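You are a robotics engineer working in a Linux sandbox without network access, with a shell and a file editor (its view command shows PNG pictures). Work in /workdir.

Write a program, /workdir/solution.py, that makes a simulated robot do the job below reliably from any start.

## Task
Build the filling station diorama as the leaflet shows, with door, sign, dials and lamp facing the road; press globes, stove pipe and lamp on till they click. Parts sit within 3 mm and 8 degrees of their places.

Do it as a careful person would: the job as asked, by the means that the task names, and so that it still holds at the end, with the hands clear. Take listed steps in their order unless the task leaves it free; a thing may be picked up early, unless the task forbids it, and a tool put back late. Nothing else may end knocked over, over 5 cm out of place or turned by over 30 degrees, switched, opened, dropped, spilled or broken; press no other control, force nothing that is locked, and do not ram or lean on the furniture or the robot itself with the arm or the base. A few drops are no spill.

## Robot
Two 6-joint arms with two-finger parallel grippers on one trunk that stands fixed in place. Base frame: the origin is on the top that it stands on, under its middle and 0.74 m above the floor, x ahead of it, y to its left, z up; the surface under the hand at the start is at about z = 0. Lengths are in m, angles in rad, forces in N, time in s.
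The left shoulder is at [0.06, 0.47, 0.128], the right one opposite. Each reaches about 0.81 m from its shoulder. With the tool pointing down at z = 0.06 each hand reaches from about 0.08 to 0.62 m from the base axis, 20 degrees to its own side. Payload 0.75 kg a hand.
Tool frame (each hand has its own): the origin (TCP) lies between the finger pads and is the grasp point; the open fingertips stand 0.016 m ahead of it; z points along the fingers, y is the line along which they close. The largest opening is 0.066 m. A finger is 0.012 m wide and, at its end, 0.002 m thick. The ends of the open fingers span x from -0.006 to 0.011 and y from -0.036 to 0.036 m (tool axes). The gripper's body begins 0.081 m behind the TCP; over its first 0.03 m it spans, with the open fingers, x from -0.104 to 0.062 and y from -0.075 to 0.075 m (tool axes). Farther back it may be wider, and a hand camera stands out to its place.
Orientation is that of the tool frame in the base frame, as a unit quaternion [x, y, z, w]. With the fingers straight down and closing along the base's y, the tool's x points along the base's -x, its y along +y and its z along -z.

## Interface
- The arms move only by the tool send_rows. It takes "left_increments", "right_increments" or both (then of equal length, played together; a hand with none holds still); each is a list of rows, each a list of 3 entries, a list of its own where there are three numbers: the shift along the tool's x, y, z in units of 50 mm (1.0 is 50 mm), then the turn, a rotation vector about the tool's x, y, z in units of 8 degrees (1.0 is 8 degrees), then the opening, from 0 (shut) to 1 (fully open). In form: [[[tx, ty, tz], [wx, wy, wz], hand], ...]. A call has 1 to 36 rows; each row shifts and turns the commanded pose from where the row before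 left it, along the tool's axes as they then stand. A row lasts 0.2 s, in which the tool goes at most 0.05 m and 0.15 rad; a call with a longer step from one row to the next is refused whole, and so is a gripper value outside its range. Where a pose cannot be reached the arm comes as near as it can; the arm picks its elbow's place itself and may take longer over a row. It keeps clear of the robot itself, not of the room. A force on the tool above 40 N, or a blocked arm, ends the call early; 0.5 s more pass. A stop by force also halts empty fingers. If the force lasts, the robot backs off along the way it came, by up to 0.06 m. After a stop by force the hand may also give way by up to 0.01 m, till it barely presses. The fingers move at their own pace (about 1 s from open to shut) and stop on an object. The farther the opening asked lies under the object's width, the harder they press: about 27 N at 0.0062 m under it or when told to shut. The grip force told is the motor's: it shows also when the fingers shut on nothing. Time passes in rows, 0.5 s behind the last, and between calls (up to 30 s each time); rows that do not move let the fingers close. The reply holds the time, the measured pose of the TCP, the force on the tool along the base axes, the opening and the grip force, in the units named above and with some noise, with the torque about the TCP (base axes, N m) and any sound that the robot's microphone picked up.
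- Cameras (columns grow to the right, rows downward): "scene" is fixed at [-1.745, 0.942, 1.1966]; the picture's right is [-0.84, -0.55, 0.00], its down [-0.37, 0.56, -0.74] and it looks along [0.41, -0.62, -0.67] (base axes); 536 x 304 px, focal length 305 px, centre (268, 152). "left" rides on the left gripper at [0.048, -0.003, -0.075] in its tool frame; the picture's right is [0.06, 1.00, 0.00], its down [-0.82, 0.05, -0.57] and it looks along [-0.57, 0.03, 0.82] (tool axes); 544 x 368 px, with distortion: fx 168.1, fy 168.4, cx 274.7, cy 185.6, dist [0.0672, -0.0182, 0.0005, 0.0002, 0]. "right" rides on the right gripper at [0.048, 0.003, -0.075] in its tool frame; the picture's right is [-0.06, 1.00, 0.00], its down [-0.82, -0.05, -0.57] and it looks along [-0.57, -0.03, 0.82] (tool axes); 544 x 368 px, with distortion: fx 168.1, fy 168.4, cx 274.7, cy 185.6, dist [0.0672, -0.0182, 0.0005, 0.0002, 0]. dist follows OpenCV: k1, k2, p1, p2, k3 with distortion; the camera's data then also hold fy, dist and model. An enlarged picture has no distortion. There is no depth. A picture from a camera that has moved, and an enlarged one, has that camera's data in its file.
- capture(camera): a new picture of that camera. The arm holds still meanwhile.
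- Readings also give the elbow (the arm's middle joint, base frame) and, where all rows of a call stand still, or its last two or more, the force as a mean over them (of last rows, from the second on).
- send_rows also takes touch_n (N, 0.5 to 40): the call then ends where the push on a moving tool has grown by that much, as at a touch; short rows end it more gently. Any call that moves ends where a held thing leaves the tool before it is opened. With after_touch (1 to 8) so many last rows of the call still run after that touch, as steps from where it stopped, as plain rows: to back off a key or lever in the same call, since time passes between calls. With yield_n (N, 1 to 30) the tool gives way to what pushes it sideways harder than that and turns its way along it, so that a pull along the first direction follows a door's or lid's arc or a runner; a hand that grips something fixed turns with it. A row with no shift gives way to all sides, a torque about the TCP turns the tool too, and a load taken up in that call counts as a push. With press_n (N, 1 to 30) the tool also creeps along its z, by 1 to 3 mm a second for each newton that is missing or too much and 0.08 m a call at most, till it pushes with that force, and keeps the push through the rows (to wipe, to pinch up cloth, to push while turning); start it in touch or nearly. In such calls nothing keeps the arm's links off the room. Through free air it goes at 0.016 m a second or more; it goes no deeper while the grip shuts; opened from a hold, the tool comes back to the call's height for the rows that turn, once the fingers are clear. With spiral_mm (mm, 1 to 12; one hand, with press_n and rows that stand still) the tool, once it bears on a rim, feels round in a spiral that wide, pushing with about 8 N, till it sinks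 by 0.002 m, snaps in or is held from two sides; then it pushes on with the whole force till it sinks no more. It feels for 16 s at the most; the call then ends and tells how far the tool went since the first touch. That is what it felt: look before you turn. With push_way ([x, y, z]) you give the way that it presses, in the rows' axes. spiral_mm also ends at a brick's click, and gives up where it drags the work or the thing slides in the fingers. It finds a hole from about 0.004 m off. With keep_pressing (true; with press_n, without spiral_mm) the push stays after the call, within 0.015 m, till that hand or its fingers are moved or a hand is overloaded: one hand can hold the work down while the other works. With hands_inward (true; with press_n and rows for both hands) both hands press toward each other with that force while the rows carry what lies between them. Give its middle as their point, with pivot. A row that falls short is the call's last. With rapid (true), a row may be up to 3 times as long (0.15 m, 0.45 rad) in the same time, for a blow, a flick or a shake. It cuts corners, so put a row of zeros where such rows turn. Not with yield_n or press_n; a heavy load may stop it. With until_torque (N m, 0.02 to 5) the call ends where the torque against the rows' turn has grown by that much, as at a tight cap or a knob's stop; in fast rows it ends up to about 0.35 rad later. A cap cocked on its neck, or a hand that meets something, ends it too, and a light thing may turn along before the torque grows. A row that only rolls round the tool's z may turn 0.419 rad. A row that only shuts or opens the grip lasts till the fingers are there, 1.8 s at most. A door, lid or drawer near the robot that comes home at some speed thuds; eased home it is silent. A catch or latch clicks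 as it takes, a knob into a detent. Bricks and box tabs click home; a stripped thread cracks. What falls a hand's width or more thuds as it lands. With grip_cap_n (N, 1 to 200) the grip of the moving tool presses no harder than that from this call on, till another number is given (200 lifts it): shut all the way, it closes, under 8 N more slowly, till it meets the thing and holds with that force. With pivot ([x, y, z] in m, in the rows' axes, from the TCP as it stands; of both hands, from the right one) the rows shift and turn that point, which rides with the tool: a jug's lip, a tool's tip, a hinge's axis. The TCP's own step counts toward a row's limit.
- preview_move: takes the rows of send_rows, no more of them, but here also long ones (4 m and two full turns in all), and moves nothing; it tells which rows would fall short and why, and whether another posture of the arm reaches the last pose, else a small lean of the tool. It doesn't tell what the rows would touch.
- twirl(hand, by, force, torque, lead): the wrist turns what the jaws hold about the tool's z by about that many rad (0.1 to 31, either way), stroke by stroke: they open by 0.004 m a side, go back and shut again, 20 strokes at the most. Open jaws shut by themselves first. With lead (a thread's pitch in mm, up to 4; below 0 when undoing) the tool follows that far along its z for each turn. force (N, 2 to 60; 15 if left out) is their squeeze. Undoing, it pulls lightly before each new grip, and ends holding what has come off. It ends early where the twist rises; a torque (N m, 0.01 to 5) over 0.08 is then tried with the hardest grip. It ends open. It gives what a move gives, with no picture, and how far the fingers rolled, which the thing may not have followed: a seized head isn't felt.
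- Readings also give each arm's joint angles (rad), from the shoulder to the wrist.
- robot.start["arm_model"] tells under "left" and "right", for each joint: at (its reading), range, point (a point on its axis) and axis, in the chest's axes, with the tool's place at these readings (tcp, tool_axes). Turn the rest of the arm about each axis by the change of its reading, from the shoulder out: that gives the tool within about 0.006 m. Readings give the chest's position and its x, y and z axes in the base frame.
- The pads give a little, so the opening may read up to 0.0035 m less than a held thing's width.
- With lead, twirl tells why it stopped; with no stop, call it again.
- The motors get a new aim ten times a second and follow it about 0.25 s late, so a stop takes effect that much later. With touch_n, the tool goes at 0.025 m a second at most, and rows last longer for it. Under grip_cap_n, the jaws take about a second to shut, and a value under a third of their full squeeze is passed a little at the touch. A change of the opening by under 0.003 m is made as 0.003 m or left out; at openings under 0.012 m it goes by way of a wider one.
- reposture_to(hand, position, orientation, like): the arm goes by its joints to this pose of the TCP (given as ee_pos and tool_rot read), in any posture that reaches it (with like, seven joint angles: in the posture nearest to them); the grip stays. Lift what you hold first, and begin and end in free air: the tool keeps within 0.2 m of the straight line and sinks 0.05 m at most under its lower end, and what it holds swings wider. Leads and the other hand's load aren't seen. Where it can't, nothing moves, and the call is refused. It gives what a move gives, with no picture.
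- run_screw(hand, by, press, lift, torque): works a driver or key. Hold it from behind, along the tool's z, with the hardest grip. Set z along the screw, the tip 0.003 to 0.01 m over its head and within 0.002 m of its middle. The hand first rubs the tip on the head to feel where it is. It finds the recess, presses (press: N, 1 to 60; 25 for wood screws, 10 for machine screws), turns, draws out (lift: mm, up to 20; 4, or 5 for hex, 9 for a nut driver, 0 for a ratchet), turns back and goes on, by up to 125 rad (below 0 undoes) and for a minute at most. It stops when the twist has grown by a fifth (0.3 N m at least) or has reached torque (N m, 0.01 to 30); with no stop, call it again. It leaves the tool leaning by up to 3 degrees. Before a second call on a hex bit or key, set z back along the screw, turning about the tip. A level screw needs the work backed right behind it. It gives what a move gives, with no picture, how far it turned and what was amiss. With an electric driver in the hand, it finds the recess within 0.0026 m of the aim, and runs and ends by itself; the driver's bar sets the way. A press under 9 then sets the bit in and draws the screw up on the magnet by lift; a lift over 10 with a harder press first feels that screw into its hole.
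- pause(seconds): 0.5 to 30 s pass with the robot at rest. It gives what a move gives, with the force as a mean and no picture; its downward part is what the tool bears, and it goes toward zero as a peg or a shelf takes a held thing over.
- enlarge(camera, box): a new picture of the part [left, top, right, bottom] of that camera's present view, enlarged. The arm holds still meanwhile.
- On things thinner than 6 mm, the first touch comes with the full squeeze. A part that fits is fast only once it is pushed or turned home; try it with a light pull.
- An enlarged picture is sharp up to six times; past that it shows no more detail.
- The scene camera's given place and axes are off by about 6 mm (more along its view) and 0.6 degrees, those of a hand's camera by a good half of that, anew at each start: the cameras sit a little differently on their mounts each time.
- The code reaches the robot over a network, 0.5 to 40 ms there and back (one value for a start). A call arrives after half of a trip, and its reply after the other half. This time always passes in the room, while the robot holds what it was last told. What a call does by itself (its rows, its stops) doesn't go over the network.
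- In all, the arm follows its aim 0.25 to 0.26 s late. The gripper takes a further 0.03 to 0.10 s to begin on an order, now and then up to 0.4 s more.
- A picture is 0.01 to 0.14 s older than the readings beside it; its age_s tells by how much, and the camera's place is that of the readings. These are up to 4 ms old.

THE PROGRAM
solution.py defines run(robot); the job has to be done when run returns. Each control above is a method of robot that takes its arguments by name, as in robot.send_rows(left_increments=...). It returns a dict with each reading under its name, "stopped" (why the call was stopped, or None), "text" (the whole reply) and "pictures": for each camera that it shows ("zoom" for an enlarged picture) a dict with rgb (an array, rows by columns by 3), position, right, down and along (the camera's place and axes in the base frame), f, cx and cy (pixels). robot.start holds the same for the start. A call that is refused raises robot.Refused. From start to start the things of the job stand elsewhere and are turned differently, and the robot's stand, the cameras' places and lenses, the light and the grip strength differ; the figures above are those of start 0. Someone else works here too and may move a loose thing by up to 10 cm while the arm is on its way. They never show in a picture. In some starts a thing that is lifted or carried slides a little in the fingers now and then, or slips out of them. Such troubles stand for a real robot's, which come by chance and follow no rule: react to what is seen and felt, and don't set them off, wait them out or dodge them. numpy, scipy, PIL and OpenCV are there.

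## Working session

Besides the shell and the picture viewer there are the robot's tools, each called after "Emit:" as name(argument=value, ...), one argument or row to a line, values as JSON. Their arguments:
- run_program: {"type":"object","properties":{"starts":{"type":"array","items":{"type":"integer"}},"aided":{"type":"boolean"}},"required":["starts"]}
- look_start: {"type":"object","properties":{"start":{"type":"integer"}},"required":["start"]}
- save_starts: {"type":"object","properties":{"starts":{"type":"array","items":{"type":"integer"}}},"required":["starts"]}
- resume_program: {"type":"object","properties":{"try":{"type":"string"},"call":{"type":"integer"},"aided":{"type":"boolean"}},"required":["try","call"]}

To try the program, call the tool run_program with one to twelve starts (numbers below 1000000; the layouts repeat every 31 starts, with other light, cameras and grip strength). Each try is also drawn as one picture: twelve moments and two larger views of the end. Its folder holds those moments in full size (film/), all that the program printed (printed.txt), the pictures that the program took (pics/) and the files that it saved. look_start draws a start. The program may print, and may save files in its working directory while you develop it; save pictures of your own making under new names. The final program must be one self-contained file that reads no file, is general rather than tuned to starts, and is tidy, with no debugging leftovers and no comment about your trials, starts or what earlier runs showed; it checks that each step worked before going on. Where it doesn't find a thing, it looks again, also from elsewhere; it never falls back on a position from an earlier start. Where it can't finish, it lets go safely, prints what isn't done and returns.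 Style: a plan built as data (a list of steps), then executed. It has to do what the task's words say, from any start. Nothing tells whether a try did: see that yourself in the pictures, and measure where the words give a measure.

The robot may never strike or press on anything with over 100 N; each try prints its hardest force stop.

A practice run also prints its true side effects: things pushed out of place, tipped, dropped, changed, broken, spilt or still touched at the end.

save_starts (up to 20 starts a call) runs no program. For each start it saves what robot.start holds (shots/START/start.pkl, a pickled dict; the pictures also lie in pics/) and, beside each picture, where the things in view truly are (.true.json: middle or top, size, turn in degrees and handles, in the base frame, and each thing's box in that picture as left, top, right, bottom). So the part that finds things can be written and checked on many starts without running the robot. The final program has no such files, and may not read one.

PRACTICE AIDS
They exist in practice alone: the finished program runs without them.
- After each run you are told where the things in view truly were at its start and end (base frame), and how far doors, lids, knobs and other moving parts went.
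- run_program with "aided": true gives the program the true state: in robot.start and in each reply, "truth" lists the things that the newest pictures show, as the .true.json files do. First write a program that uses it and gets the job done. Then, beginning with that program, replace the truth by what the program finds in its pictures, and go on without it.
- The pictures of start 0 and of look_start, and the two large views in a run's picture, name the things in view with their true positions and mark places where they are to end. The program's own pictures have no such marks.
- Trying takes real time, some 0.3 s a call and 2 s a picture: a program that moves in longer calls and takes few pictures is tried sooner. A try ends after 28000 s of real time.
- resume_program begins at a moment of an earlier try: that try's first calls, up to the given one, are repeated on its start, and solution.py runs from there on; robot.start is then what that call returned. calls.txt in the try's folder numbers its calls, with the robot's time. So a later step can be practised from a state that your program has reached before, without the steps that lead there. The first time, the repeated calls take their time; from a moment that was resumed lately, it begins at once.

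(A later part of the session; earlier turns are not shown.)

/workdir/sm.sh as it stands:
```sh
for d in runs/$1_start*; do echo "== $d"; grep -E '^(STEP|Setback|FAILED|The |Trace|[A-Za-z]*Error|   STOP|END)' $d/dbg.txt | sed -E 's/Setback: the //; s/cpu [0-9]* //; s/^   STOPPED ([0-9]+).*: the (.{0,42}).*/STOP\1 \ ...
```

Emit:
run_program(
  starts=[0,1,9,30],
)

```text
start 0: the program ran to its end; ended at 1234 s after 802 calls; force stops 0; side effects: none; picture: runs/016_start0/film.png
truly, at the start (base frame, m): shop counter middle [0.271, 0.322, 0.024], turned -171.0 degrees; brick back wall middle [0.477, 0.261, 0.047], turned -90.0 degrees; brick side wall middle [0.405, 0.286, 0.047], turned -90.0 degrees; brick side wall middle [0.333, 0.286, 0.047], turned -90.0 degrees; shop front middle [0.345, 0.166, 0.047], turned 0.0 degrees; flat roof middle [0.475, -0.284, 0.02], turned 96.0 degrees; garage sign middle [0.477, 0.151, 0.024], turned -90.0 degrees; pump island middle [0.36, -0.304, 0.019], turned 86.0 degrees; red petrol pump middle [0.162, -0.326, 0.009], turned 96.0 degrees; yellow petrol pump middle [0.249, -0.313, 0.04], turned 29.0 degrees; oil drum middle [0.267, -0.358, 0.025], turned -119.0 degrees; picket fence middle [0.247, 0.146, 0.029], turned -90.0 degrees; stove pipe middle [0.325, -0.413, 0.017], turned 108.0 degrees; pump globe middle [0.336, 0.199, 0.018], turned 69.0 degrees; pump globe middle [0.26, -0.005, 0.018], turned -153.0 degrees; street lamp middle [0.22, -0.412, 0.013], turned -174.0 degrees
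truly, at the end (base frame, m): brick side wall middle [0.421, -0.046, 0.063], turned 179.0 degrees; brick side wall middle [0.423, 0.054, 0.063], turned 179.0 degrees; shop front middle [0.391, 0.005, 0.063], turned -91.0 degrees; flat roof middle [0.422, 0.005, 0.112], turned -91.0 degrees; garage sign middle [0.39, 0.005, 0.125], turned 89.0 degrees; pump island middle [0.333, -0.114, 0.035], turned -91.0 degrees; red petrol pump middle [0.333, -0.091, 0.067], turned -91.0 degrees; yellow petrol pump middle [0.333, -0.137, 0.067], turned -91.0 degrees; oil drum middle [0.425, -0.093, 0.041], turned -169.0 degrees; picket fence middle [0.454, -0.141, 0.045], turned -91.0 degrees; stove pipe middle [0.441, -0.036, 0.129], turned 118.0 degrees; pump globe middle [0.333, -0.091, 0.104], turned 78.0 degrees; pump globe middle [0.333, -0.137, 0.104], turned -128.0 degrees; street lamp middle [0.389, -0.178, 0.078], turned -92.0 degrees; diorama base middle [0.38, -0.06, 0.059], turned -91.0 degrees; blue project board middle [0.365, -0.059, 0.01], turned -90.0 degrees
missing ['sign']

start 1: the program ran to its end; ended at 1540 s after 1116 calls; force stops 5, the hardest at 46 N; side effects: none; picture: runs/016_start1/film.png
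truly, at the start (base frame, m): shop counter middle [0.2, 0.306, 0.021], turned -158.0 degrees; brick back wall middle [0.477, 0.311, 0.047], turned -90.0 degrees; brick side wall middle [0.405, 0.336, 0.047], turned -90.0 degrees; brick side wall middle [0.333, 0.336, 0.047], turned -90.0 degrees; shop front middle [0.345, 0.216, 0.047], turned 0.0 degrees; flat roof middle [0.458, -0.288, 0.02], turned 75.0 degrees; garage sign middle [0.477, 0.201, 0.024], turned -90.0 degrees; pump island middle [0.328, -0.232, 0.019], turned -83.0 degrees; red petrol pump middle [0.181, -0.257, 0.009], turned 121.0 degrees; yellow petrol pump middle [0.261, -0.178, 0.04], turned 101.0 degrees; oil drum middle [0.276, -0.438, 0.011], turned -176.0 degrees; picket fence middle [0.247, 0.196, 0.029], turned -90.0 degrees; stove pipe middle [0.254, -0.338, 0.017], turned -9.0 degrees; pump globe middle [0.193, 0.257, 0.009], turned 61.0 degrees; street lamp middle [0.391, -0.403, 0.014], turned -89.0 degrees; diorama base middle [0.375, -0.009, 0.059], turned -90.0 degrees
truly, at the end (base frame, m): brick side wall middle [0.426, 0.108, 0.063], turned 0.0 degrees; brick side wall middle [0.425, 0.007, 0.063], turned 180.0 degrees; shop front middle [0.385, 0.055, 0.063], turned -93.0 degrees; flat roof middle [0.425, 0.058, 0.112], turned -91.0 degrees; garage sign middle [0.394, 0.059, 0.125], turned 89.0 degrees; pump island middle [0.337, -0.061, 0.035], turned 89.0 degrees; red petrol pump middle [0.337, -0.038, 0.067], turned -91.0 degrees; yellow petrol pump middle [0.337, -0.084, 0.067], turned -91.0 degrees; oil drum middle [0.396, -0.218, 0.021], turned 31.0 degrees; picket fence middle [0.459, -0.087, 0.045], turned -91.0 degrees; stove pipe middle [0.444, 0.018,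 0.129], turned 179.0 degrees; pump globe middle [0.337, -0.084, 0.104], turned -69.0 degrees; pump globe middle [0.337, -0.038, 0.104], turned -69.0 degrees; street lamp middle [0.394, -0.123, 0.078], turned -102.0 degrees
missing ['shop front', 'oil drum']

start 9: the program ran to its end; ended at 1846 s after 1328 calls; force stops 11, the hardest at 43 N; side effects: none; picture: runs/016_start9/film.png
truly, at the start (base frame, m): shop counter middle [0.177, 0.346, 0.024], turned -4.0 degrees; brick back wall middle [0.427, 0.311, 0.047], turned -90.0 degrees; brick side wall middle [0.355, 0.336, 0.047], turned -90.0 degrees; brick side wall middle [0.283, 0.336, 0.047], turned -90.0 degrees; shop front middle [0.295, 0.216, 0.047], turned 0.0 degrees; flat roof middle [0.407, -0.259, 0.02], turned -88.0 degrees; garage sign middle [0.427, 0.201, 0.024], turned -90.0 degrees; pump island middle [0.31, -0.254, 0.019], turned 86.0 degrees; red petrol pump middle [0.188, -0.25, 0.04], turned 80.0 degrees; yellow petrol pump middle [0.201, -0.163, 0.04], turned 74.0 degrees; oil drum middle [0.256, -0.389, 0.025], turned 89.0 degrees; picket fence middle [0.197, 0.196, 0.029], turned -90.0 degrees; stove pipe middle [0.44, -0.386, 0.017], turned -134.0 degrees; pump globe middle [0.231, 0.187, 0.018], turned -29.0 degrees; pump globe middle [0.181, -0.111, 0.018], turned 134.0 degrees; street lamp middle [0.37, -0.403, 0.013], turned -31.0 degrees
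truly, at the end (base frame, m): shop counter middle [0.286, -0.018, 0.04], turned 2.0 degrees; brick back wall middle [0.429, 0.053, 0.027], turned 85.0 degrees; brick side wall middle [0.336, -0.018, 0.062], turned -87.0 degrees; brick side wall middle [0.237, -0.024, 0.063], turned 94.0 degrees; shop front middle [0.286, 0.064, 0.021], turned -102.0 degrees; flat roof middle [0.382, 0.148, 0.024], turned -66.0 degrees; garage sign middle [0.425, 0.201, 0.024], turned -90.0 degrees; pump island middle [0.316, -0.258, 0.019], turned 82.0 degrees; red petrol pump middle [0.187, -0.25, 0.04], turned 80.0 degrees; yellow petrol pump middle [0.2, -0.163, 0.04], turned 74.0 degrees; oil drum middle [0.253, -0.389, 0.025], turned 88.0 degrees; picket fence middle [0.395, -0.079, 0.044], turned -88.0 degrees; stove pipe middle [0.437, -0.388, 0.017], turned -134.0 degrees; pump globe middle [0.227, 0.189, 0.018], turned -28.0 degrees; pump globe middle [0.177, -0.109, 0.018], turned 133.0 degrees; street lamp middle [0.368, -0.403, 0.013], turned -30.0 degrees
missing ['back wall', 'shop front', 'roof', 'stove pipe', 'sign', 'oil drum', 'pump island', 'red pump', 'yellow pump', 'lamp', "red pump's globe", "yellow pump's globe"]

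start 30: the program ran to its end; ended at 2221 s after 1813 calls; force stops 0; side effects: none; picture: runs/016_start30/film.png
truly, at the start (base frame, m): shop counter middle [0.209, 0.345, 0.021], turned 138.0 degrees; brick back wall middle [0.427, 0.261, 0.047], turned -90.0 degrees; brick side wall middle [0.355, 0.286, 0.047], turned -90.0 degrees; brick side wall middle [0.283, 0.286, 0.047], turned -90.0 degrees; shop front middle [0.295, 0.166, 0.047], turned 0.0 degrees; flat roof middle [0.407, -0.309, 0.02], turned -88.0 degrees; garage sign middle [0.427, 0.151, 0.024], turned -90.0 degrees; pump island middle [0.31, -0.304, 0.019], turned 86.0 degrees; oil drum middle [0.274, -0.441, 0.025], turned 67.0 degrees; picket fence middle [0.197, 0.146, 0.029], turned -90.0 degrees; stove pipe middle [0.24, -0.357, 0.017], turned 93.0 degrees; street lamp middle [0.466, -0.442, 0.013], turned 20.0 degrees; diorama base middle [0.325, -0.059, 0.059], turned -90.0 degrees; blue project board middle [0.315, -0.059, 0.01], turned -90.0 degrees; diorama leaflet middle [0.601, -0.035, 0.133], turned -90.0 degrees
truly, at the end (base frame, m): brick side wall middle [0.357, -0.032, 0.063], turned -179.0 degrees; brick side wall middle [0.355, 0.068, 0.063], turned -179.0 degrees; flat roof middle [0.355, 0.018, 0.114], turned -89.0 degrees; garage sign middle [0.322, 0.018, 0.125], turned 91.0 degrees; pump island middle [0.271, -0.104, 0.035], turned 92.0 degrees; red petrol pump middle [0.271, -0.081, 0.067], turned -88.0 degrees; yellow petrol pump middle [0.272, -0.126, 0.067], turned 92.0 degrees; oil drum middle [0.362, -0.079, 0.041], turned -91.0 degrees; picket fence middle [0.393, -0.126, 0.045], turned -89.0 degrees; stove pipe middle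 [0.374, -0.022, 0.132], turned -164.0 degrees; pump globe middle [0.272, -0.126, 0.104], turned 20.0 degrees; pump globe middle [0.271, -0.081, 0.104], turned 35.0 degrees; street lamp middle [0.33, -0.165, 0.078], turned -92.0 degrees; blue project board middle [0.315, -0.058, 0.01], turned -90.0 degrees; diorama base middle [0.316, -0.048, 0.059], turned -89.0 degrees
missing ['shop front']
```

```bash
cd /workdir; bash sm.sh 016 | cut -c1-600; grep -c LOOSEN runs/016*/dbg.txt
```

```text
== runs/016_start0
STEP 37 counter|counter does not show in the fingers.|counter does not show in the fingers.|counter does not show in the fingers.
 115 left side wall|left side wall is not where it was thought to be.
 316 stove pipe|stove pipe does not show in the fingers.|stove pipe does not show in the fingers.|stove pipe does not show in the fingers.|stove pipe does not show in the fingers.
 410 sign|sign does not sit right.|fingers did not close on the sign as they should.|Setback: no way to grip and carry the sign.|Setback: no way to grip and carry the sign.|Setback: no way to grip and carry the sign.|Setback: no way to grip and carry the sign.|Setback: no way to grip and carry the sign.|FAILED sign
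 737 yellow pump's globe|yellow pump's globe does not show before the fingers.|yellow pump's globe is not where it was thought to be.|END 802 {'send_rows': [541, 1078.6605169773102], 'capture': |

== runs/016_start1
 174 shop front|shop front does not sit right.|left arm cannot reach there.|left arm cannot reach there.|left arm cannot reach there.|left arm cannot reach there.|shop front is not where it was thought to be.|The shop front is nowhere to be seen.|FAILED shop front
 505 oil drum|oil drum does not go in.|oil drum does not go in.|STOP812 force on the tool passed its limit at 46 N|STOP818 force on the tool passed its limit at 46 N|STOP823 force on the tool passed its limit at 40 N|STOP828 force on the tool passed its limit at 40 N|STOP833 force on the tool passed its limit at 40 N|FAILED oil drum
 1074 yellow pump's globe|END 1116 {'send_rows': [725, 1452.7423622608185], 'capture':|

== runs/016_start30
STEP 39 counter|left arm cannot reach there.
 204 shop front|shop front does not sit right.|shop front does not show in its place.|The shop front is nowhere to be seen.|FAILED shop front
 445 roof|roof does not go in.|roof does not go in.|roof does not go in.|roof does not go in.
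 1020 stove pipe|stove pipe did not click.|stove pipe did not click.|stove pipe did not click.|stove pipe did not click.
 1231 oil drum|oil drum is not where it was thought to be.
 1280 fence|fence is not where it was thought to be.
 1596 yellow pump's globe|yellow pump's globe is not where it was thought to be.|STOP1735 arm was blocked (forearm on the robot's bo|fingers did not close on the yellow pump's globe as they sho|END 1813 {'send_rows': [1249, 2293.221352338791], 'capture':|

== runs/016_start9
 141 back wall|back wall does not sit right.|STOP190 arm was blocked; the commanded pose is now|STOP192 arm was blocked; the commanded pose is now|Setback: no way to grip and carry the back wall.|Setback: no way to grip and carry the back wall.|Setback: no way to grip and carry the back wall.|Setback: no way to grip and carry the back wall.|FAILED back wall
 210 shop front|shop front does not sit right.|shop front is not where it was put.|The shop front is nowhere to be seen.|FAILED shop front
 367 roof|roof does not go in.|roof does not go in.|roof does not show in its place.|The roof is nowhere to be seen.|FAILED roof
 768 oil drum|STOP788 force on the tool passed its limit at 40 N|STOP800 force on the tool passed its limit at 43 N|STOP838 force on the tool passed its limit at 41 N|STOP850 force on the tool passed its limit at 42 N|STOP884 force on the tool passed its limit at 40 N|STOP897 force on the tool passed its limit at 40 N|FAILED oil drum
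 947 pump island|STOP978 force on the tool passed its limit at 40 N|STOP992 arm was blocked (hand on something outside|STOP1032 force on the tool passed its limit at 40 N|STOP1047 force on the tool passed its limit at 42 N|STOP1085 force on the tool passed its limit at 40 N|STOP1100 force on the tool passed its limit at 40 N|FAILED pump island
 1113 lamp|lamp did not click.|lamp did not click.|lamp did not click.|lamp did not click.|lamp did not click.|lamp did not click.|FAILED lamp|END 1328 {'send_rows': [861, 1779.9837555885315], 'capture':|

runs/016_start0/dbg.txt:0
runs/016_start1/dbg.txt:3
runs/016_start30/dbg.txt:3
runs/016_start9/dbg.txt:0
```

View /workdir/runs/016_start9/film.png

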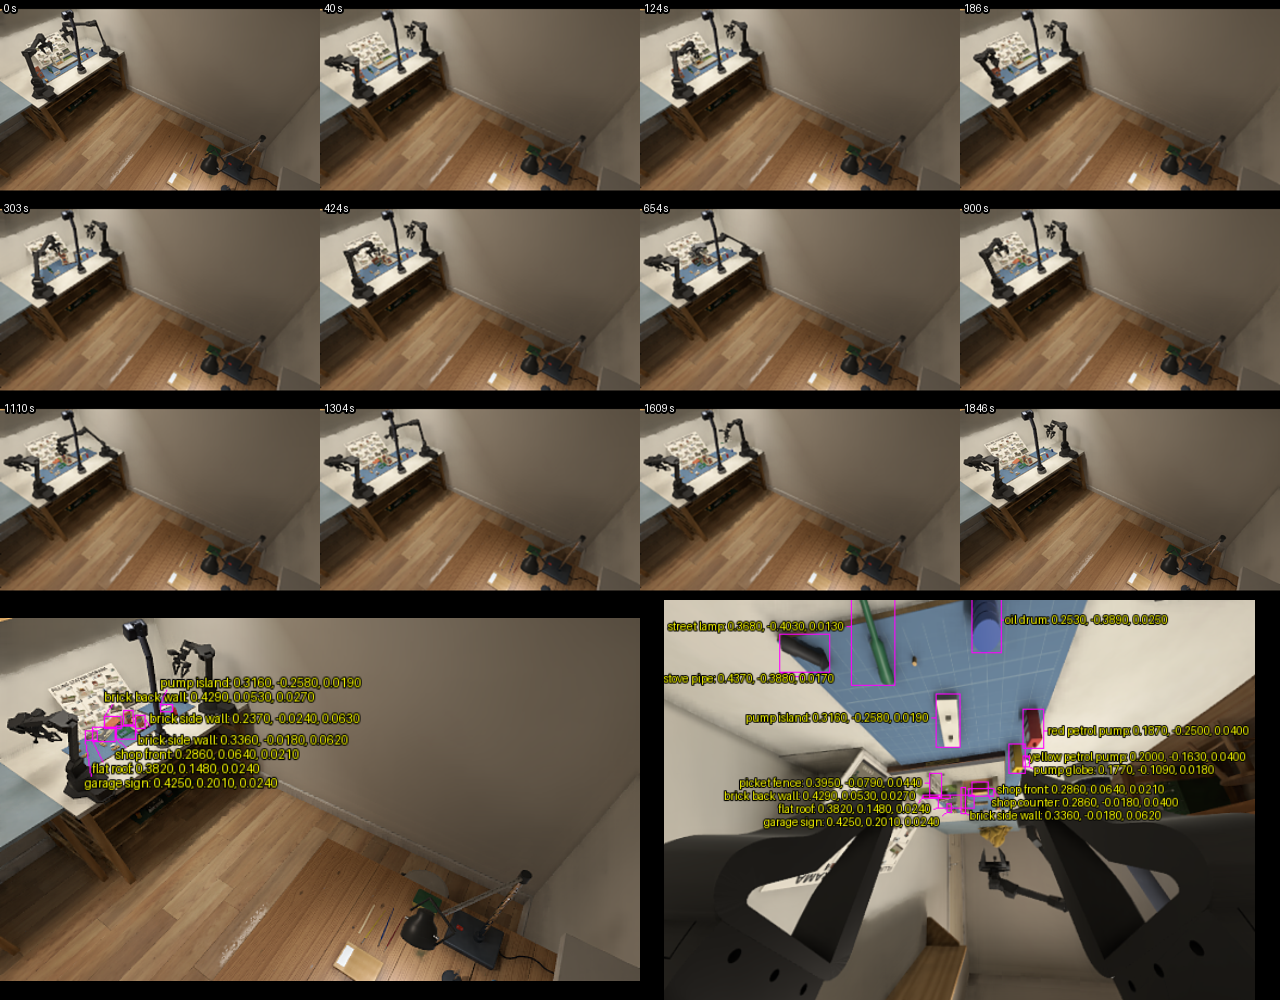

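```bash
cd /workdir && wc -l src/*.py && ls runs | tail -20
```

```text
    23 src/00_head.py
    58 src/05_paints.py
   213 src/10_geom.py
   183 src/20_models.py
    72 src/25_kit.py
   222 src/30_vision.py
   336 src/35_detect.py
   105 src/40_kin.py
    76 src/45_belief.py
   167 src/50_arm.py
   230 src/55_room.py
    25 src/58_parts.py
   136 src/60_survey.py
   134 src/65_grasp.py
   160 src/70_handle.py
   130 src/75_insert.py
    57 src/80_job.py
    39 src/90_plan.py
  2366 total
012_start1
012_start30
012_start9
013_start0
013_start1
013_start30
013_start9
014_start3
014_start8
015_start0
015_start1
015_start30
015_start9
016_start0
016_start1
016_start30
016_start9
999_start0
999_start1
999_start3
```

```bash
cd /workdir && cat src/90_plan.py src/80_job.py
```

```text
# ---------------------------------------------------------------- the job, in the leaflet's order

PLAN = [
    Step("counter", "counter", "base", (-65.05, 44.1, 16.1), 8),
    Step("left side wall", "side", "base", (-115.2, 41.3, 16.1), 75, turn=90),
    Step("right side wall", "side", "base", (-15.0, 41.3, 16.1), 75, turn=90),
    Step("back wall", "back", "base", (-65.1, 72.35, 16.1), 75),
    Step("shop front", "front", "base", (-65.1, 10.3, 16.1), 75),
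    Step("roof", "roof", "base", (-65.1, 41.3, 92.1), 7),
    Step("stove pipe", "pipe", "roof", (40.0, 20.05, 9.1), 8, clicks=True),
    Step("sign", "sign", "roof", (0, -30.85, 9.1), 7.7),
    Step("oil drum", "drum", "base", (31.95, 46.2, 16.1), 8),
    Step("fence", "fence", "base", (80.1, 75.4, 16.1), 9),
    Step("pump island", "island", "base", (55.05, -45.9, 16.1), 8),
    Step("red pump", "red pump", "pump island", (-23, 0, 10.8), 9),
    Step("yellow pump", "yellow pump", "pump island", (23, 0, 10.8), 9),
    Step("lamp", "lamp", "base", (118.0, 21.75, 16.1), 9, clicks=True),
    Step("red pump's globe", "globe", "red pump", (0, 0, 53.8), 7, clicks=True),
    Step("yellow pump's globe", "globe", "yellow pump", (0, 0, 53.8), 7, clicks=True),
]


def run(robot):
    room = Room(robot)
    for step in PLAN:
        room.parts.append(Part(room, step))
    try:
        take_stock(room, set_out(room))
        for part in room.parts:
            install(room, part)
            if not part.placed:
                break
    except Setback as setback:
        print(f"Setback: {setback}.")
    stand_clear(room)
    missing = [part.name for part in room.parts if not part.placed]
    print(f"Not done: {', '.join(missing)}." if missing else "The filling station is built.")


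# ---------------------------------------------------------------- carrying out a step

def recover(room, part):
    """Brings hand and part to a state from which the step can go on."""
    move = part.move
    if move is None:
        return
    arm = move.arm
    move.failures += 1
    if arm.held and holds(arm):
        if move.failures > 1:
            move.goal, move.final = move.origin, False
            shun(room, part)
        seated = norm((part.pose - part.seat)[:2, 3]) < 0.01
        arm.glide(shift(z=max(seated * (part.seat[2, 3] + part.step.depth * MM - part.pose[2, 3]), 0) + 0.015) @ arm.pose, 0.01)
        return
    if arm.held:
        part.put(room.board, part.pose, np.zeros((6, 6)))
        arm.held, part.found, part.rack = None, False, None
    else:
        shun(room, part)
    part.move = None
    arm.grip(max(arm.asked, grasps_of(part.kind).openings[move.number]))
    arm.glide(arm.pose @ shift(z=-0.03), 0.012)


def install(room, part):
    """Brings one part to its seat, by way of other places and grasps if need be."""
    setbacks = 0
    while not part.placed and setbacks < 7:
        try:
            if not isinstance(part.parent, Arm):
                if not part.found and not look_for(room, part):
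                    print(f"The {part.name} is nowhere to be seen.")
                    return
                pick(room, part)
            (insert if part.move.final else set_down)(room, part)
            setbacks += 0.5
        except Setback as setback:
            print(f"Setback: {setback}.")
            setbacks += 1
            with suppress(Setback):
                recover(room, part)


def stand_clear(room):
    """Puts back what a hand still holds, and takes both hands away."""
    for arm in room.arms.values():
        if arm.held:
            arm.held.move.goal = arm.held.move.origin
            with suppress(Setback):
                set_down(room, arm.held)
    for arm in room.arms.values():
        with suppress(Setback):
            room.park(arm)
```

```bash
cd /workdir && cat src/00_head.py src/45_belief.py src/50_arm.py src/55_room.py
```

```text
"""Builds the filling station diorama with two arms and their hand cameras.

Every part is modelled as a few convex solids. The models are fitted to the edges in the hand
cameras' pictures: to find the parts, to measure how the arms truly stand, and to line a held part
up with its place. Grasps and regrasps are searched for with the arms' kinematics and a model of
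the gripper. The job itself is the list PLAN at the end of the file.
"""
from contextlib import suppress
from dataclasses import dataclass, field
from functools import cached_property, lru_cache
from itertools import product
from typing import NamedTuple

import cv2
import numpy as np
from scipy.linalg import block_diag
from scipy.spatial.transform import Rotation

MM = 0.001
DEG = np.pi / 180
X, Y, Z = np.eye(3)
HANDS = ("left", "right")



# ---------------------------------------------------------------- what is believed, and how firmly

class Belief:
    """One Kalman filter over the errors of all its members: arms, cameras, base and parts."""

    def __init__(self):
        self.cov, self.members = np.zeros((0, 0)), []

    def enrol(self, member, cov):
        self.cov = block_diag(self.cov, cov)
        self.members.append(member)
        return slice(len(self.cov) - len(cov), len(self.cov))

    def reset(self, block, cov):
        self.cov[block, :] = self.cov[:, block] = 0
        self.cov[block, block] = cov

    def relative(self, thing, other, about):
        """The step of a thing against another about a point, per unit of each error, and its covariance."""
        jac = carry(about) @ (thing.motion() - other.motion())
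        return jac, jac @ self.cov @ jac.T

    def learn(self, thing, other, about, measure, noise):
        """Takes in a measurement of a thing against another; `measure` turns a prior covariance into a Fit."""
        jac, known = self.relative(thing, other, about)
        found = measure(known + noise)
        if found.support:
            gain = self.cov @ jac.T @ np.linalg.inv(known + noise)
            exact = self.cov @ jac.T @ np.linalg.inv(known + 1e-4 * noise)
            wanted = inv(other.pose) @ nudge(jac @ gain @ gap(found.move, np.eye(4), about), about) @ thing.pose
            self.cov -= gain @ (known + noise - found.cov) @ gain.T
            self.cov = (self.cov + self.cov.T) / 2
            for _ in range(3):
                errors = exact @ gap(other.pose @ wanted, thing.pose, about)
                for member in self.members:
                    member.correct(errors[member.block])
        return found


class Thing:
    """Something rigid that rides on a parent, or stands in the room. Its error is a step in the parent's axes."""

    def __init__(self, belief, model, parent=None, pose=np.eye(4), cov=np.zeros((6, 6))):
        self.belief, self.model = belief, model
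        self.centre = np.zeros(3) if model is None else model.middle
        self.block = belief.enrol(self, cov)
        self.put(parent, pose, cov)

    def put(self, parent, pose, cov):
        self.parent, self.local = parent, pose if parent is None else inv(parent.pose) @ pose
        self.belief.reset(self.block, cov)

    def loosen(self, cov):
        self.belief.cov[self.block, self.block] += cov

    def correct(self, step):
        self.local = nudge(step, apply(self.local, self.centre)) @ self.local

    @property
    def pose(self):
        return self.local if self.parent is None else self.parent.pose @ self.local

    @property
    def middle(self):
        return apply(self.pose, self.centre)

    def motion(self):
        """The thing's step about the room's origin per unit of each error."""
        if self.parent is None:
            jac, axes = np.zeros((6, len(self.belief.cov))), np.eye(3)
        else:
            jac, axes = self.parent.motion(), self.parent.pose[:3, :3]
        jac[:, self.block] = carry(-self.middle) @ block_diag(axes, axes)
        return jac


# ---------------------------------------------------------------- moving an arm

class Setback(Exception):
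    """A step didn't go as planned; it may be tried again."""


def line(start, end, shares):
    """Poses along the straight way from one pose to another."""
    step = gap(end, start, start[:3, 3])
    shares = np.asarray(shares)[:, None]
    return frame(Rotation.from_rotvec(shares * step[3:]).as_matrix() @ start[:3, :3], start[:3, 3] + shares * step[:3])


def eased(count):
    """Shares of a way for so many rows, with a soft start and end."""
    return 0.5 - 0.5 * np.cos(np.arange(1, count + 1) * np.pi / count)


class Arm:
    """One arm. Its joints truly stand at their readings plus an offset, some play, and a sag under load.

    `pose` is the tool's true pose as far as it is known. `lead` is how far the command lies ahead
    of the readings: friction holds each joint still till that exceeds its dead band."""
    OFFSET, PLAY, SAG = 2.2 * DEG, 0.12 * DEG, 0.02

    def __init__(self, room, hand):
        self.room, self.hand, self.belief = room, hand, room.belief
        self.errors, self.mount = np.zeros((3, 6)), np.eye(4)
        joint_cov = np.diag(np.repeat([self.OFFSET, self.PLAY, self.SAG], 6) ** 2)
        self.block = self.belief.enrol(self, block_diag(joint_cov, spread(2 * MM, 0.15)))
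        self.lead, self.held, self.parked = np.zeros(6), None, False
        self.q = joints(hand, self.read_pose(room.robot.start))
        self.read(room.robot.start)
        self.asked = self.opening
        self.lens = room.robot.start["pictures"][hand]
        mounted = inv(self.read_pose(room.robot.start)) @ View(self.lens).pose
        self.camera = Thing(self.belief, None, self, self.pose @ mounted, spread(3.5 * MM, 0.35))
        self.jaws = Thing(self.belief, None, self, self.pose)

    def read_pose(self, reply):
        return frame(Rotation.from_quat(reply[self.hand + "_tool_rot"]).as_matrix(), reply[self.hand + "_ee_pos"])

    def read(self, reply):
        q = joints(self.hand, self.read_pose(reply))
        kept = np.exp(-np.abs(q - self.q).sum() / 1.5)
        play = slice(self.block.start + 6, self.block.start + 12)
        self.belief.cov[play] *= kept
        self.belief.cov[:, play] *= kept
        self.belief.cov[play, play] += (1 - kept ** 2) * self.PLAY ** 2 * np.eye(6)
        self.errors[1] *= kept
        self.q, self.opening = q, reply[self.hand + "_finger_gap"]
        self.force = np.array(reply[self.hand + "_wrist_force"])
        self.lever = forward(self.hand, q)[1][2]
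        self.correct(np.zeros(24))

    def correct(self, step):
        self.errors += step[:18].reshape(3, 6)
        self.mount = nudge(step[18:], SHOULDER[self.hand]) @ self.mount
        pose, self.jac = forward(self.hand, self.q + self.errors[0] + self.errors[1] + self.errors[2] * self.lever)
        self.pose = self.mount @ pose

    def loosen(self, angle):
        offsets = slice(self.block.start, self.block.start + 6)
        self.belief.cov[offsets, offsets] += angle ** 2 * np.eye(6)

    def loosen_mount(self):
        """Lets the arm's stand take up what the board's place, once settled on, is off by."""
        mount = slice(self.block.start + 18, self.block.stop)
        self.belief.cov[mount, mount] += spread([0.015, 0.015, 0], 0)

    def motion(self):
        jac = np.zeros((6, len(self.belief.cov)))
        by_joint = carry(-self.pose[:3, 3]) @ self.jac
        jac[:, self.block] = np.c_[by_joint, by_joint, by_joint * self.lever, carry(-SHOULDER[self.hand])]
        return jac

    def aim(self, poses):
        """The readings at which the tool truly stands at a pose, or at each of a stack."""
        q = joints(self.hand, inv(self.mount) @ poses)
        return q - self.errors[0] - self.errors[1] - self.errors[2] * forward(self.hand, q)[1][..., 2, :]

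    def reaches(self, poses):
        return slack(joints(self.hand, inv(self.mount) @ poses) - self.errors[0])

    def place_at(self, q):
        """The tool's true pose at given readings."""
        return self.mount @ forward(self.hand, q + self.errors[0] + self.errors[2] * forward(self.hand, q)[1][..., 2, :])[0]

    def send(self, commands):
        """Plays rows that take the commanded joints through the given angles. Returns the last reply."""
        poses = forward(self.hand, np.vstack([self.q + self.lead, commands]))[0]
        rows, self.parked = [], False
        for step in inv(poses[:-1]) @ poses[1:]:
            shifts, turns = step[:3, 3] / 0.05, rotvec(step) / (8 * DEG)
            pieces = int(max(norm(shifts), norm(turns)) / 0.98) + 1
            rows += [[(spin(-turns * 8 * DEG * k / pieces) @ shifts / pieces).tolist(), (turns / pieces).tolist(),
                      float(np.clip(self.asked / WIDEST, 0, 1))] for k in range(pieces)]
        for first in range(0, len(rows), 36):
            reply = self.room.call("send_rows", **{self.hand + "_increments": rows[first:first + 36]})
            if reply["stopped"]:
                break
        self.lead = np.zeros(6) if reply["stopped"] else commands[-1] - self.q
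        return reply

    def follow(self, path):
        """Takes the readings through the given angles, with each command a dead band ahead."""
        sag, half = dead_band(np.vstack([self.q, path]))
        strain, commands = np.clip((self.lead - sag[0]) / half[0], -1, 1), []
        for k, move in enumerate(np.diff(np.vstack([self.q, path]), axis=0), 1):
            strain = np.clip(strain + 8 * move / half[k], -1, 1)
            commands.append(path[k - 1] + sag[k] + strain * half[k])
        reply = self.send(np.array(commands))
        if reply["stopped"]:
            raise Setback(f"the {self.hand} arm was stopped: {reply['stopped']}")
        return strain

    def go(self, path):
        """Follows a path through free air. What the dead bands can't account for is taken as a steady pull."""
        strain = self.follow(path)
        sag, half = dead_band(self.q)
        self.lead = np.clip(self.lead, sag + np.where(strain >= 1, 0.5, -1) * half, sag + np.where(strain <= -1, -0.5, 1) * half)

    def straight(self, pose, pace):
        """The readings along the straight way to a pose, at no more than `pace` metres a row."""
        step = gap(pose, self.pose, self.pose[:3, 3])
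        return self.aim(line(self.pose, pose, eased(int(1.6 * max(norm(step[:3]) / pace, norm(step[3:]) / 0.1)) + 1)))

    def glide(self, pose, pace=0.02):
        if self.reaches(pose) < -0.12:
            raise Setback(f"the {self.hand} arm cannot reach there")
        self.go(self.straight(pose, pace))

    def miss(self, pose, point):
        """The step that is left to a pose, about a point."""
        return gap(pose, self.pose, point)

    def close_in(self, pose, within, point=None, tries=6):
        """Corrects the tool's pose till a point that rides on it lies within a distance of its aim."""
        local = np.zeros(3) if point is None else apply(inv(self.pose), point)
        for _ in range(tries):
            left = self.miss(pose, apply(self.pose, local))
            if norm(left[:3]) < within and norm(left[3:]) < 0.5 * DEG + 5 * within:
                break
            self.glide(pose)

    def swing(self, corners):
        """Moves joint by joint through a list of postures."""
        path = []
        for start, end in zip([self.q] + corners, corners):
            shares = np.linspace(0, 1, 21)[:, None]
            poses = forward(self.hand, start + shares * (end - start))[0]
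            steps = inv(poses[:-1]) @ poses[1:]
            longest = max(np.linalg.norm(steps[:, :3, 3], axis=1).max() / 0.042, np.linalg.norm(rotvec(steps), axis=1).max() / 0.125)
            path.extend(start + eased(int(32 * longest) + 1)[:, None] * (end - start))
        self.go(np.array(path))

    def grip(self, opening):
        self.asked = opening
        self.send(np.tile(self.q + self.lead, (2, 1)))

    def bear(self, force, point, posture):
        """Leans on what the tool touches at a point in that posture, with a force beyond the joints' friction."""
        strain = self.jac.T @ np.r_[force, np.cross(point - self.pose[:3, 3], force)] / STIFFNESS
        sag, half = dead_band(posture)
        return self.send(np.linspace(self.q + self.lead, posture + sag + strain + half * np.tanh(strain / half), 4)[1:])


# ---------------------------------------------------------------- the room: looking and finding a way

DOWN = np.diag([-1.0, 1, -1])
PICTURE_NOISE = spread(0.12 * MM, 0.08)
SIZE_DOUBT = 0.2 * MM
CRUISING_HEIGHT = 0.1


def leaning(azimuth, tilt, roll):
    """Tool orientations whose fingers lean by `tilt` toward `azimuth`, rolled about the fingers."""
    angles = np.stack(np.broadcast_arrays(azimuth, -np.asarray(tilt)), -1).reshape(-1, 2)
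    rolls = np.broadcast_arrays(azimuth, tilt, roll)[2].reshape(-1, 1)
    return Rotation.from_euler("ZY", angles).as_matrix() @ DOWN @ Rotation.from_euler("z", rolls).as_matrix()


def facing(point, spot):
    """The pose of a tool at a spot whose camera has a point in the middle of its view."""
    way = point - spot
    return frame(leaning(np.arctan2(way[1], way[0]), np.arctan2(norm(way[:2]), -way[2]) - 33 * DEG, 0)[0], spot)


class Room:
    """The robot and all that is known to stand round it."""

    def __init__(self, robot):
        self.robot, self.belief, self.arms = robot, Belief(), {}
        self.arms = {hand: Arm(self, hand) for hand in HANDS}
        self.table = Body(table_model(), np.eye(4))
        self.board = Thing(self.belief, board_model())
        self.base = Thing(self.belief, base_model())
        self.parts, self.bounds, self.clicks = [], [], 0

    def call(self, control, **arguments):
        try:
            reply = getattr(self.robot, control)(**arguments)
        except self.robot.Refused as refusal:
            raise Setback(f"{control} was refused: {refusal}") from refusal
        for arm in self.arms.values():
            if arm.hand + "_ee_pos" in reply:
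                arm.read(reply)
        self.clicks += any(sound in str(reply.get("heard")) for sound in ("snap", "click"))
        return reply

    def other(self, arm):
        return self.arms[HANDS[arm.hand == HANDS[0]]]

    def bodies(self, without=()):
        """All that shows in a picture, but for the hands."""
        things = [self.table, self.board, self.base] + [p for p in self.parts if p.found] + [p.rack for p in self.parts if p.rack]
        return [Body(t.model, t.pose) for t in things if t not in without]

    def relief(self, without=()):
        held = [arm.held for arm in self.arms.values()]
        return Relief(self.bodies([*without, *held]) + self.bounds)

    # ------------------------------------------------------------ pictures

    def view(self, arm, picture):
        view = View(picture)
        view.arm = arm
        self.aim_view(view)
        view.balance(self.bodies())
        return view

    def aim_view(self, view):
        arm, other = view.arm, self.other(view.arm)
        view.pose, view.hand = arm.camera.pose, fingers(arm.pose, arm.opening) + gripper(other.pose, other.opening)

    def snap(self, arm, points=None):
        """A picture from a hand's camera: the whole view, or an enlargement that holds the given points."""
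        if points is None:
            return self.view(arm, self.call("capture", camera=arm.hand)["pictures"][arm.hand])
        lens = arm.lens
        local = apply(inv(arm.camera.pose), points)
        size = np.array(lens["rgb"].shape[1::-1])
        pixels = local[:, :2] / np.maximum(local[:, 2:], 0.02) * lens["f"] + [lens["cx"], lens["cy"]]
        low, high = np.clip(pixels.min(0), 0, size), np.clip(pixels.max(0), 0, size)
        span = size * np.clip(((high - low) / size).max(), 1 / 6, 1)
        corner = np.clip((low + high - span) / 2, 0, size - span)
        return self.enlarge(arm, [int(round(n)) for n in (*corner, *(corner + span))])

    def enlarge(self, arm, part):
        return self.view(arm, self.call("enlarge", camera=arm.hand, box=part)["pictures"]["zoom"])

    def focus(self, view, thing):
        """The point about which a thing is measured in a view."""
        return view.eye + 0.15 * view.pose[:3, 2] if thing in (self.board, self.base) else thing.middle

    def doubt(self, view, thing):
        return self.belief.relative(thing, view.arm.camera, self.focus(view, thing))[1]

    def match(self, view, thing, riders, cov, start=np.zeros(6)):
        """Fits a thing, with what rides on it, to a view, beginning a step away from its believed pose."""
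        about, things = self.focus(view, thing), (thing, *riders)
        moved = nudge(start, about)
        found = fit([view], [Body(t.model, moved @ t.pose) for t in things], self.bodies(things), apply(moved, about), cov)
        return Fit(found.move @ moved, found.cov, found.support, found.count)

    def observe(self, view, thing, riders=(), least=0.15, noise=PICTURE_NOISE):
        """Learns from how a thing shows in a view. The result has no support if it doesn't show well enough."""
        by_size = np.r_[(thing.middle - view.eye) * SIZE_DOUBT / thing.model.radius, 0, 0, 0]

        def measure(cov):
            found = self.match(view, thing, riders, 1.5 * cov)
            if found.support < least or found.count < 12:
                found.support = 0.0
            return found

        found = self.belief.learn(thing, view.arm.camera, self.focus(view, thing), measure, noise + np.outer(by_size, by_size))
        self.aim_view(view)
        return found

    def regain(self, view, thing, jolt, content=0.6):
        """Observes a thing that may have been jolted out of its believed pose, by some times `jolt`."""
        axes = block_diag(*[thing.parent.pose[:3, :3]] * 2)
        known = 1.5 * (self.doubt(view, thing) + PICTURE_NOISE)
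        near = self.match(view, thing, (), known)
        if near.support < content and near.count >= 12:
            scale = np.repeat([1, thing.model.radius], 3)
            ways, sizes, _ = np.linalg.svd(jolt * np.outer(scale, scale))
            steps = [times * ways[:, k] * np.sqrt(sizes[k]) / scale for k in range(3) for times in (-3, -1.5, 1.5, 3)]
            tries = [self.match(view, thing, (), known + axes @ jolt @ axes.T, axes @ step) for step in [np.zeros(6)] + steps]
            far = max(tries, key=lambda f: f.support * min(1, f.count / (0.8 * near.count)))
            if far.support > max(near.support + 0.1, 0.3) and far.count > 0.6 * near.count:
                thing.put(thing.parent, far.move @ thing.pose, jolt / 9 + axes.T @ known @ axes)
        return self.observe(view, thing)

    def calibrate(self, view):
        """Learns from the fingers in a view how the camera sits on the hand."""
        arm, hand = view.arm, view.hand[:2]
        view.hand = []
        found = self.belief.learn(arm.jaws, arm.camera, view.eye, lambda cov: fit([view], hand, [], view.eye, cov), PICTURE_NOISE)
        self.aim_view(view)
        return found

    def orient(self, view):
        """Learns from base and board in a view where the camera is, and whether the base has been pushed."""
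        built = [p for p in self.parts if p.placed]
        if self.doubt(view, self.base)[:3, :3].trace() > (4 * MM) ** 2:
            self.observe(view, self.board, [self.base, *built], 0.3, spread(1.5 * MM, 0.5))
        found = self.observe(view, self.base, built, 0.36)
        if not found.support and found.count >= 12:
            if found.count > 80 and self.match(view, self.base, built, spread(12 * MM, 1.5)).support > 0.42:
                view.arm.loosen(0.6 * DEG)
                self.base.loosen(spread([8 * MM, 8 * MM, 0], [0, 0, 1.5]))
            self.observe(view, self.base, built, 0.22)
        self.observe(view, self.board, least=0.3)

    def look(self, arm, points=None):
        view = self.snap(arm, points)
        self.orient(view)
        return view

    # ------------------------------------------------------------ ways through free air

    def bulk(self, arm):
        """Points on a hand and its load, in the tool's frame, and the room that each needs."""
        points, needs = hull(max(arm.opening, arm.asked)), HULL_NEEDS
        if arm.held:
            load = apply(arm.held.local, np.concatenate([skin(arm.held.model)[0], arm.held.model.points[::4]]))
            points, needs = np.concatenate([points, load]), np.r_[needs, np.zeros(len(load))]
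        return points, needs

    def vantage(self, arm, poses, thing):
        """Of the poses that a hand reaches with room to spare, the one from which it sees a thing best."""
        points, needs = self.bulk(arm)
        poses, other = np.array(poses), self.other(arm)
        room = (self.relief().room(apply(poses, points)) - needs).min(1)
        ease = np.minimum(np.minimum(room / (8 * MM), arm.reaches(poses) / 0.02), 1)
        spots = apply(thing.pose, skin(thing.model)[0][:60])
        screens = self.bodies([thing]) + gripper(other.pose, other.opening)

        def worth(pose):
            camera = pose @ arm.camera.local
            local, eye = apply(inv(camera), spots), camera[:3, 3]
            reach = np.linalg.norm(local, axis=1)
            free = cast(screens + fingers(pose, arm.asked), eye, unit(spots - eye))[0] > reach - 3 * MM
            return np.mean(free & np.all(np.abs(local[:, :2]) < local[:, 2:] * [1.3, 0.85], 1)) - reach.mean()

        return max(poses[ease == ease.max()], key=worth)

    def route(self, arm, goal):
        """Postures that lead to a goal posture, rising as far as it takes to keep clear."""
        points, needs = self.bulk(arm)
        relief, end, best = self.relief(), arm.place_at(goal), (-np.inf, None)
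        least = [max(CRUISING_HEIGHT - apply(pose, points)[:, 2].min(), 0) for pose in (arm.pose, end)]
        least = np.array(least) * (norm((end - arm.pose)[:2, 3]) > 0.1)
        for rise in np.maximum(sorted(product((0, 0.04, 0.08, 0.13, 0.19), repeat=2), key=sum), least):
            raised = arm.aim(np.array([shift(z=up) @ pose for up, pose in zip(rise, (arm.pose, end))]))
            raised = np.clip(raised, least_angles(raised), HIGHEST)
            corners = [q for q, up in zip(raised, rise) if up > 0.01] + [goal]
            path = np.concatenate([np.linspace(a, b, int(np.abs(b - a).max() / 0.025) + 2)
                                   for a, b in zip([arm.q] + corners, corners)])
            poses = arm.place_at(path)
            room = (relief.room(apply(poses, points)) - needs / 2).min(1)
            to_start, to_end = (np.linalg.norm(poses[:, :3, 3] - p[:3, 3], axis=1) for p in (arm.pose, end))
            wanted = np.minimum(np.minimum(room[0] + 0.2 * to_start, room[-1] + 0.2 * to_end) - 4 * MM, 10 * MM)
            spare = (room - wanted).min()
            if spare > best[0]:
                best = spare, corners
            if spare >= 0:
                break
        return best[1]

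    def travel(self, arm, pose):
        """Takes a hand to a pose through free air, after the other one has made way."""
        self.park(self.other(arm))
        arm.swing(self.route(arm, arm.aim(pose)))

    def park(self, arm):
        """Takes a hand to its own side, from where its camera watches the base."""
        if not arm.parked:
            spot = np.array([0.27, np.sign(SHOULDER[arm.hand][1]) * 0.42, 0.2])
            arm.swing(self.route(arm, arm.aim(facing(self.base.middle, spot))))
            if not arm.held and arm.asked < WIDEST:
                arm.grip(WIDEST)
            arm.parked = True

    def stand_by(self, arm, thing):
        """Brings a free hand to where it sees what the other one holds, well clear of that one."""
        side, busy = np.sign(SHOULDER[arm.hand][1]), self.other(arm).pose
        wrist = np.array([[0, 0, 0], [0, 0, -0.1], [0, 0, -0.2]])
        poses = [facing(thing.middle, thing.middle + [out * np.cos(angle), side * out * np.sin(angle), up])
                 for angle, out, up in product(np.array([70, 95, 120, 140]) * DEG, (0.2, 0.28), (0.08, 0.15))]
        poses = [p for p in poses if np.linalg.norm(apply(p, wrist)[:, None] - apply(busy, wrist), axis=2).min() > 0.19]
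        pose = self.vantage(arm, [arm.pose] + poses, thing)
        if norm(pose - arm.pose) > 0:
            arm.swing(self.route(arm, arm.aim(pose)))
```

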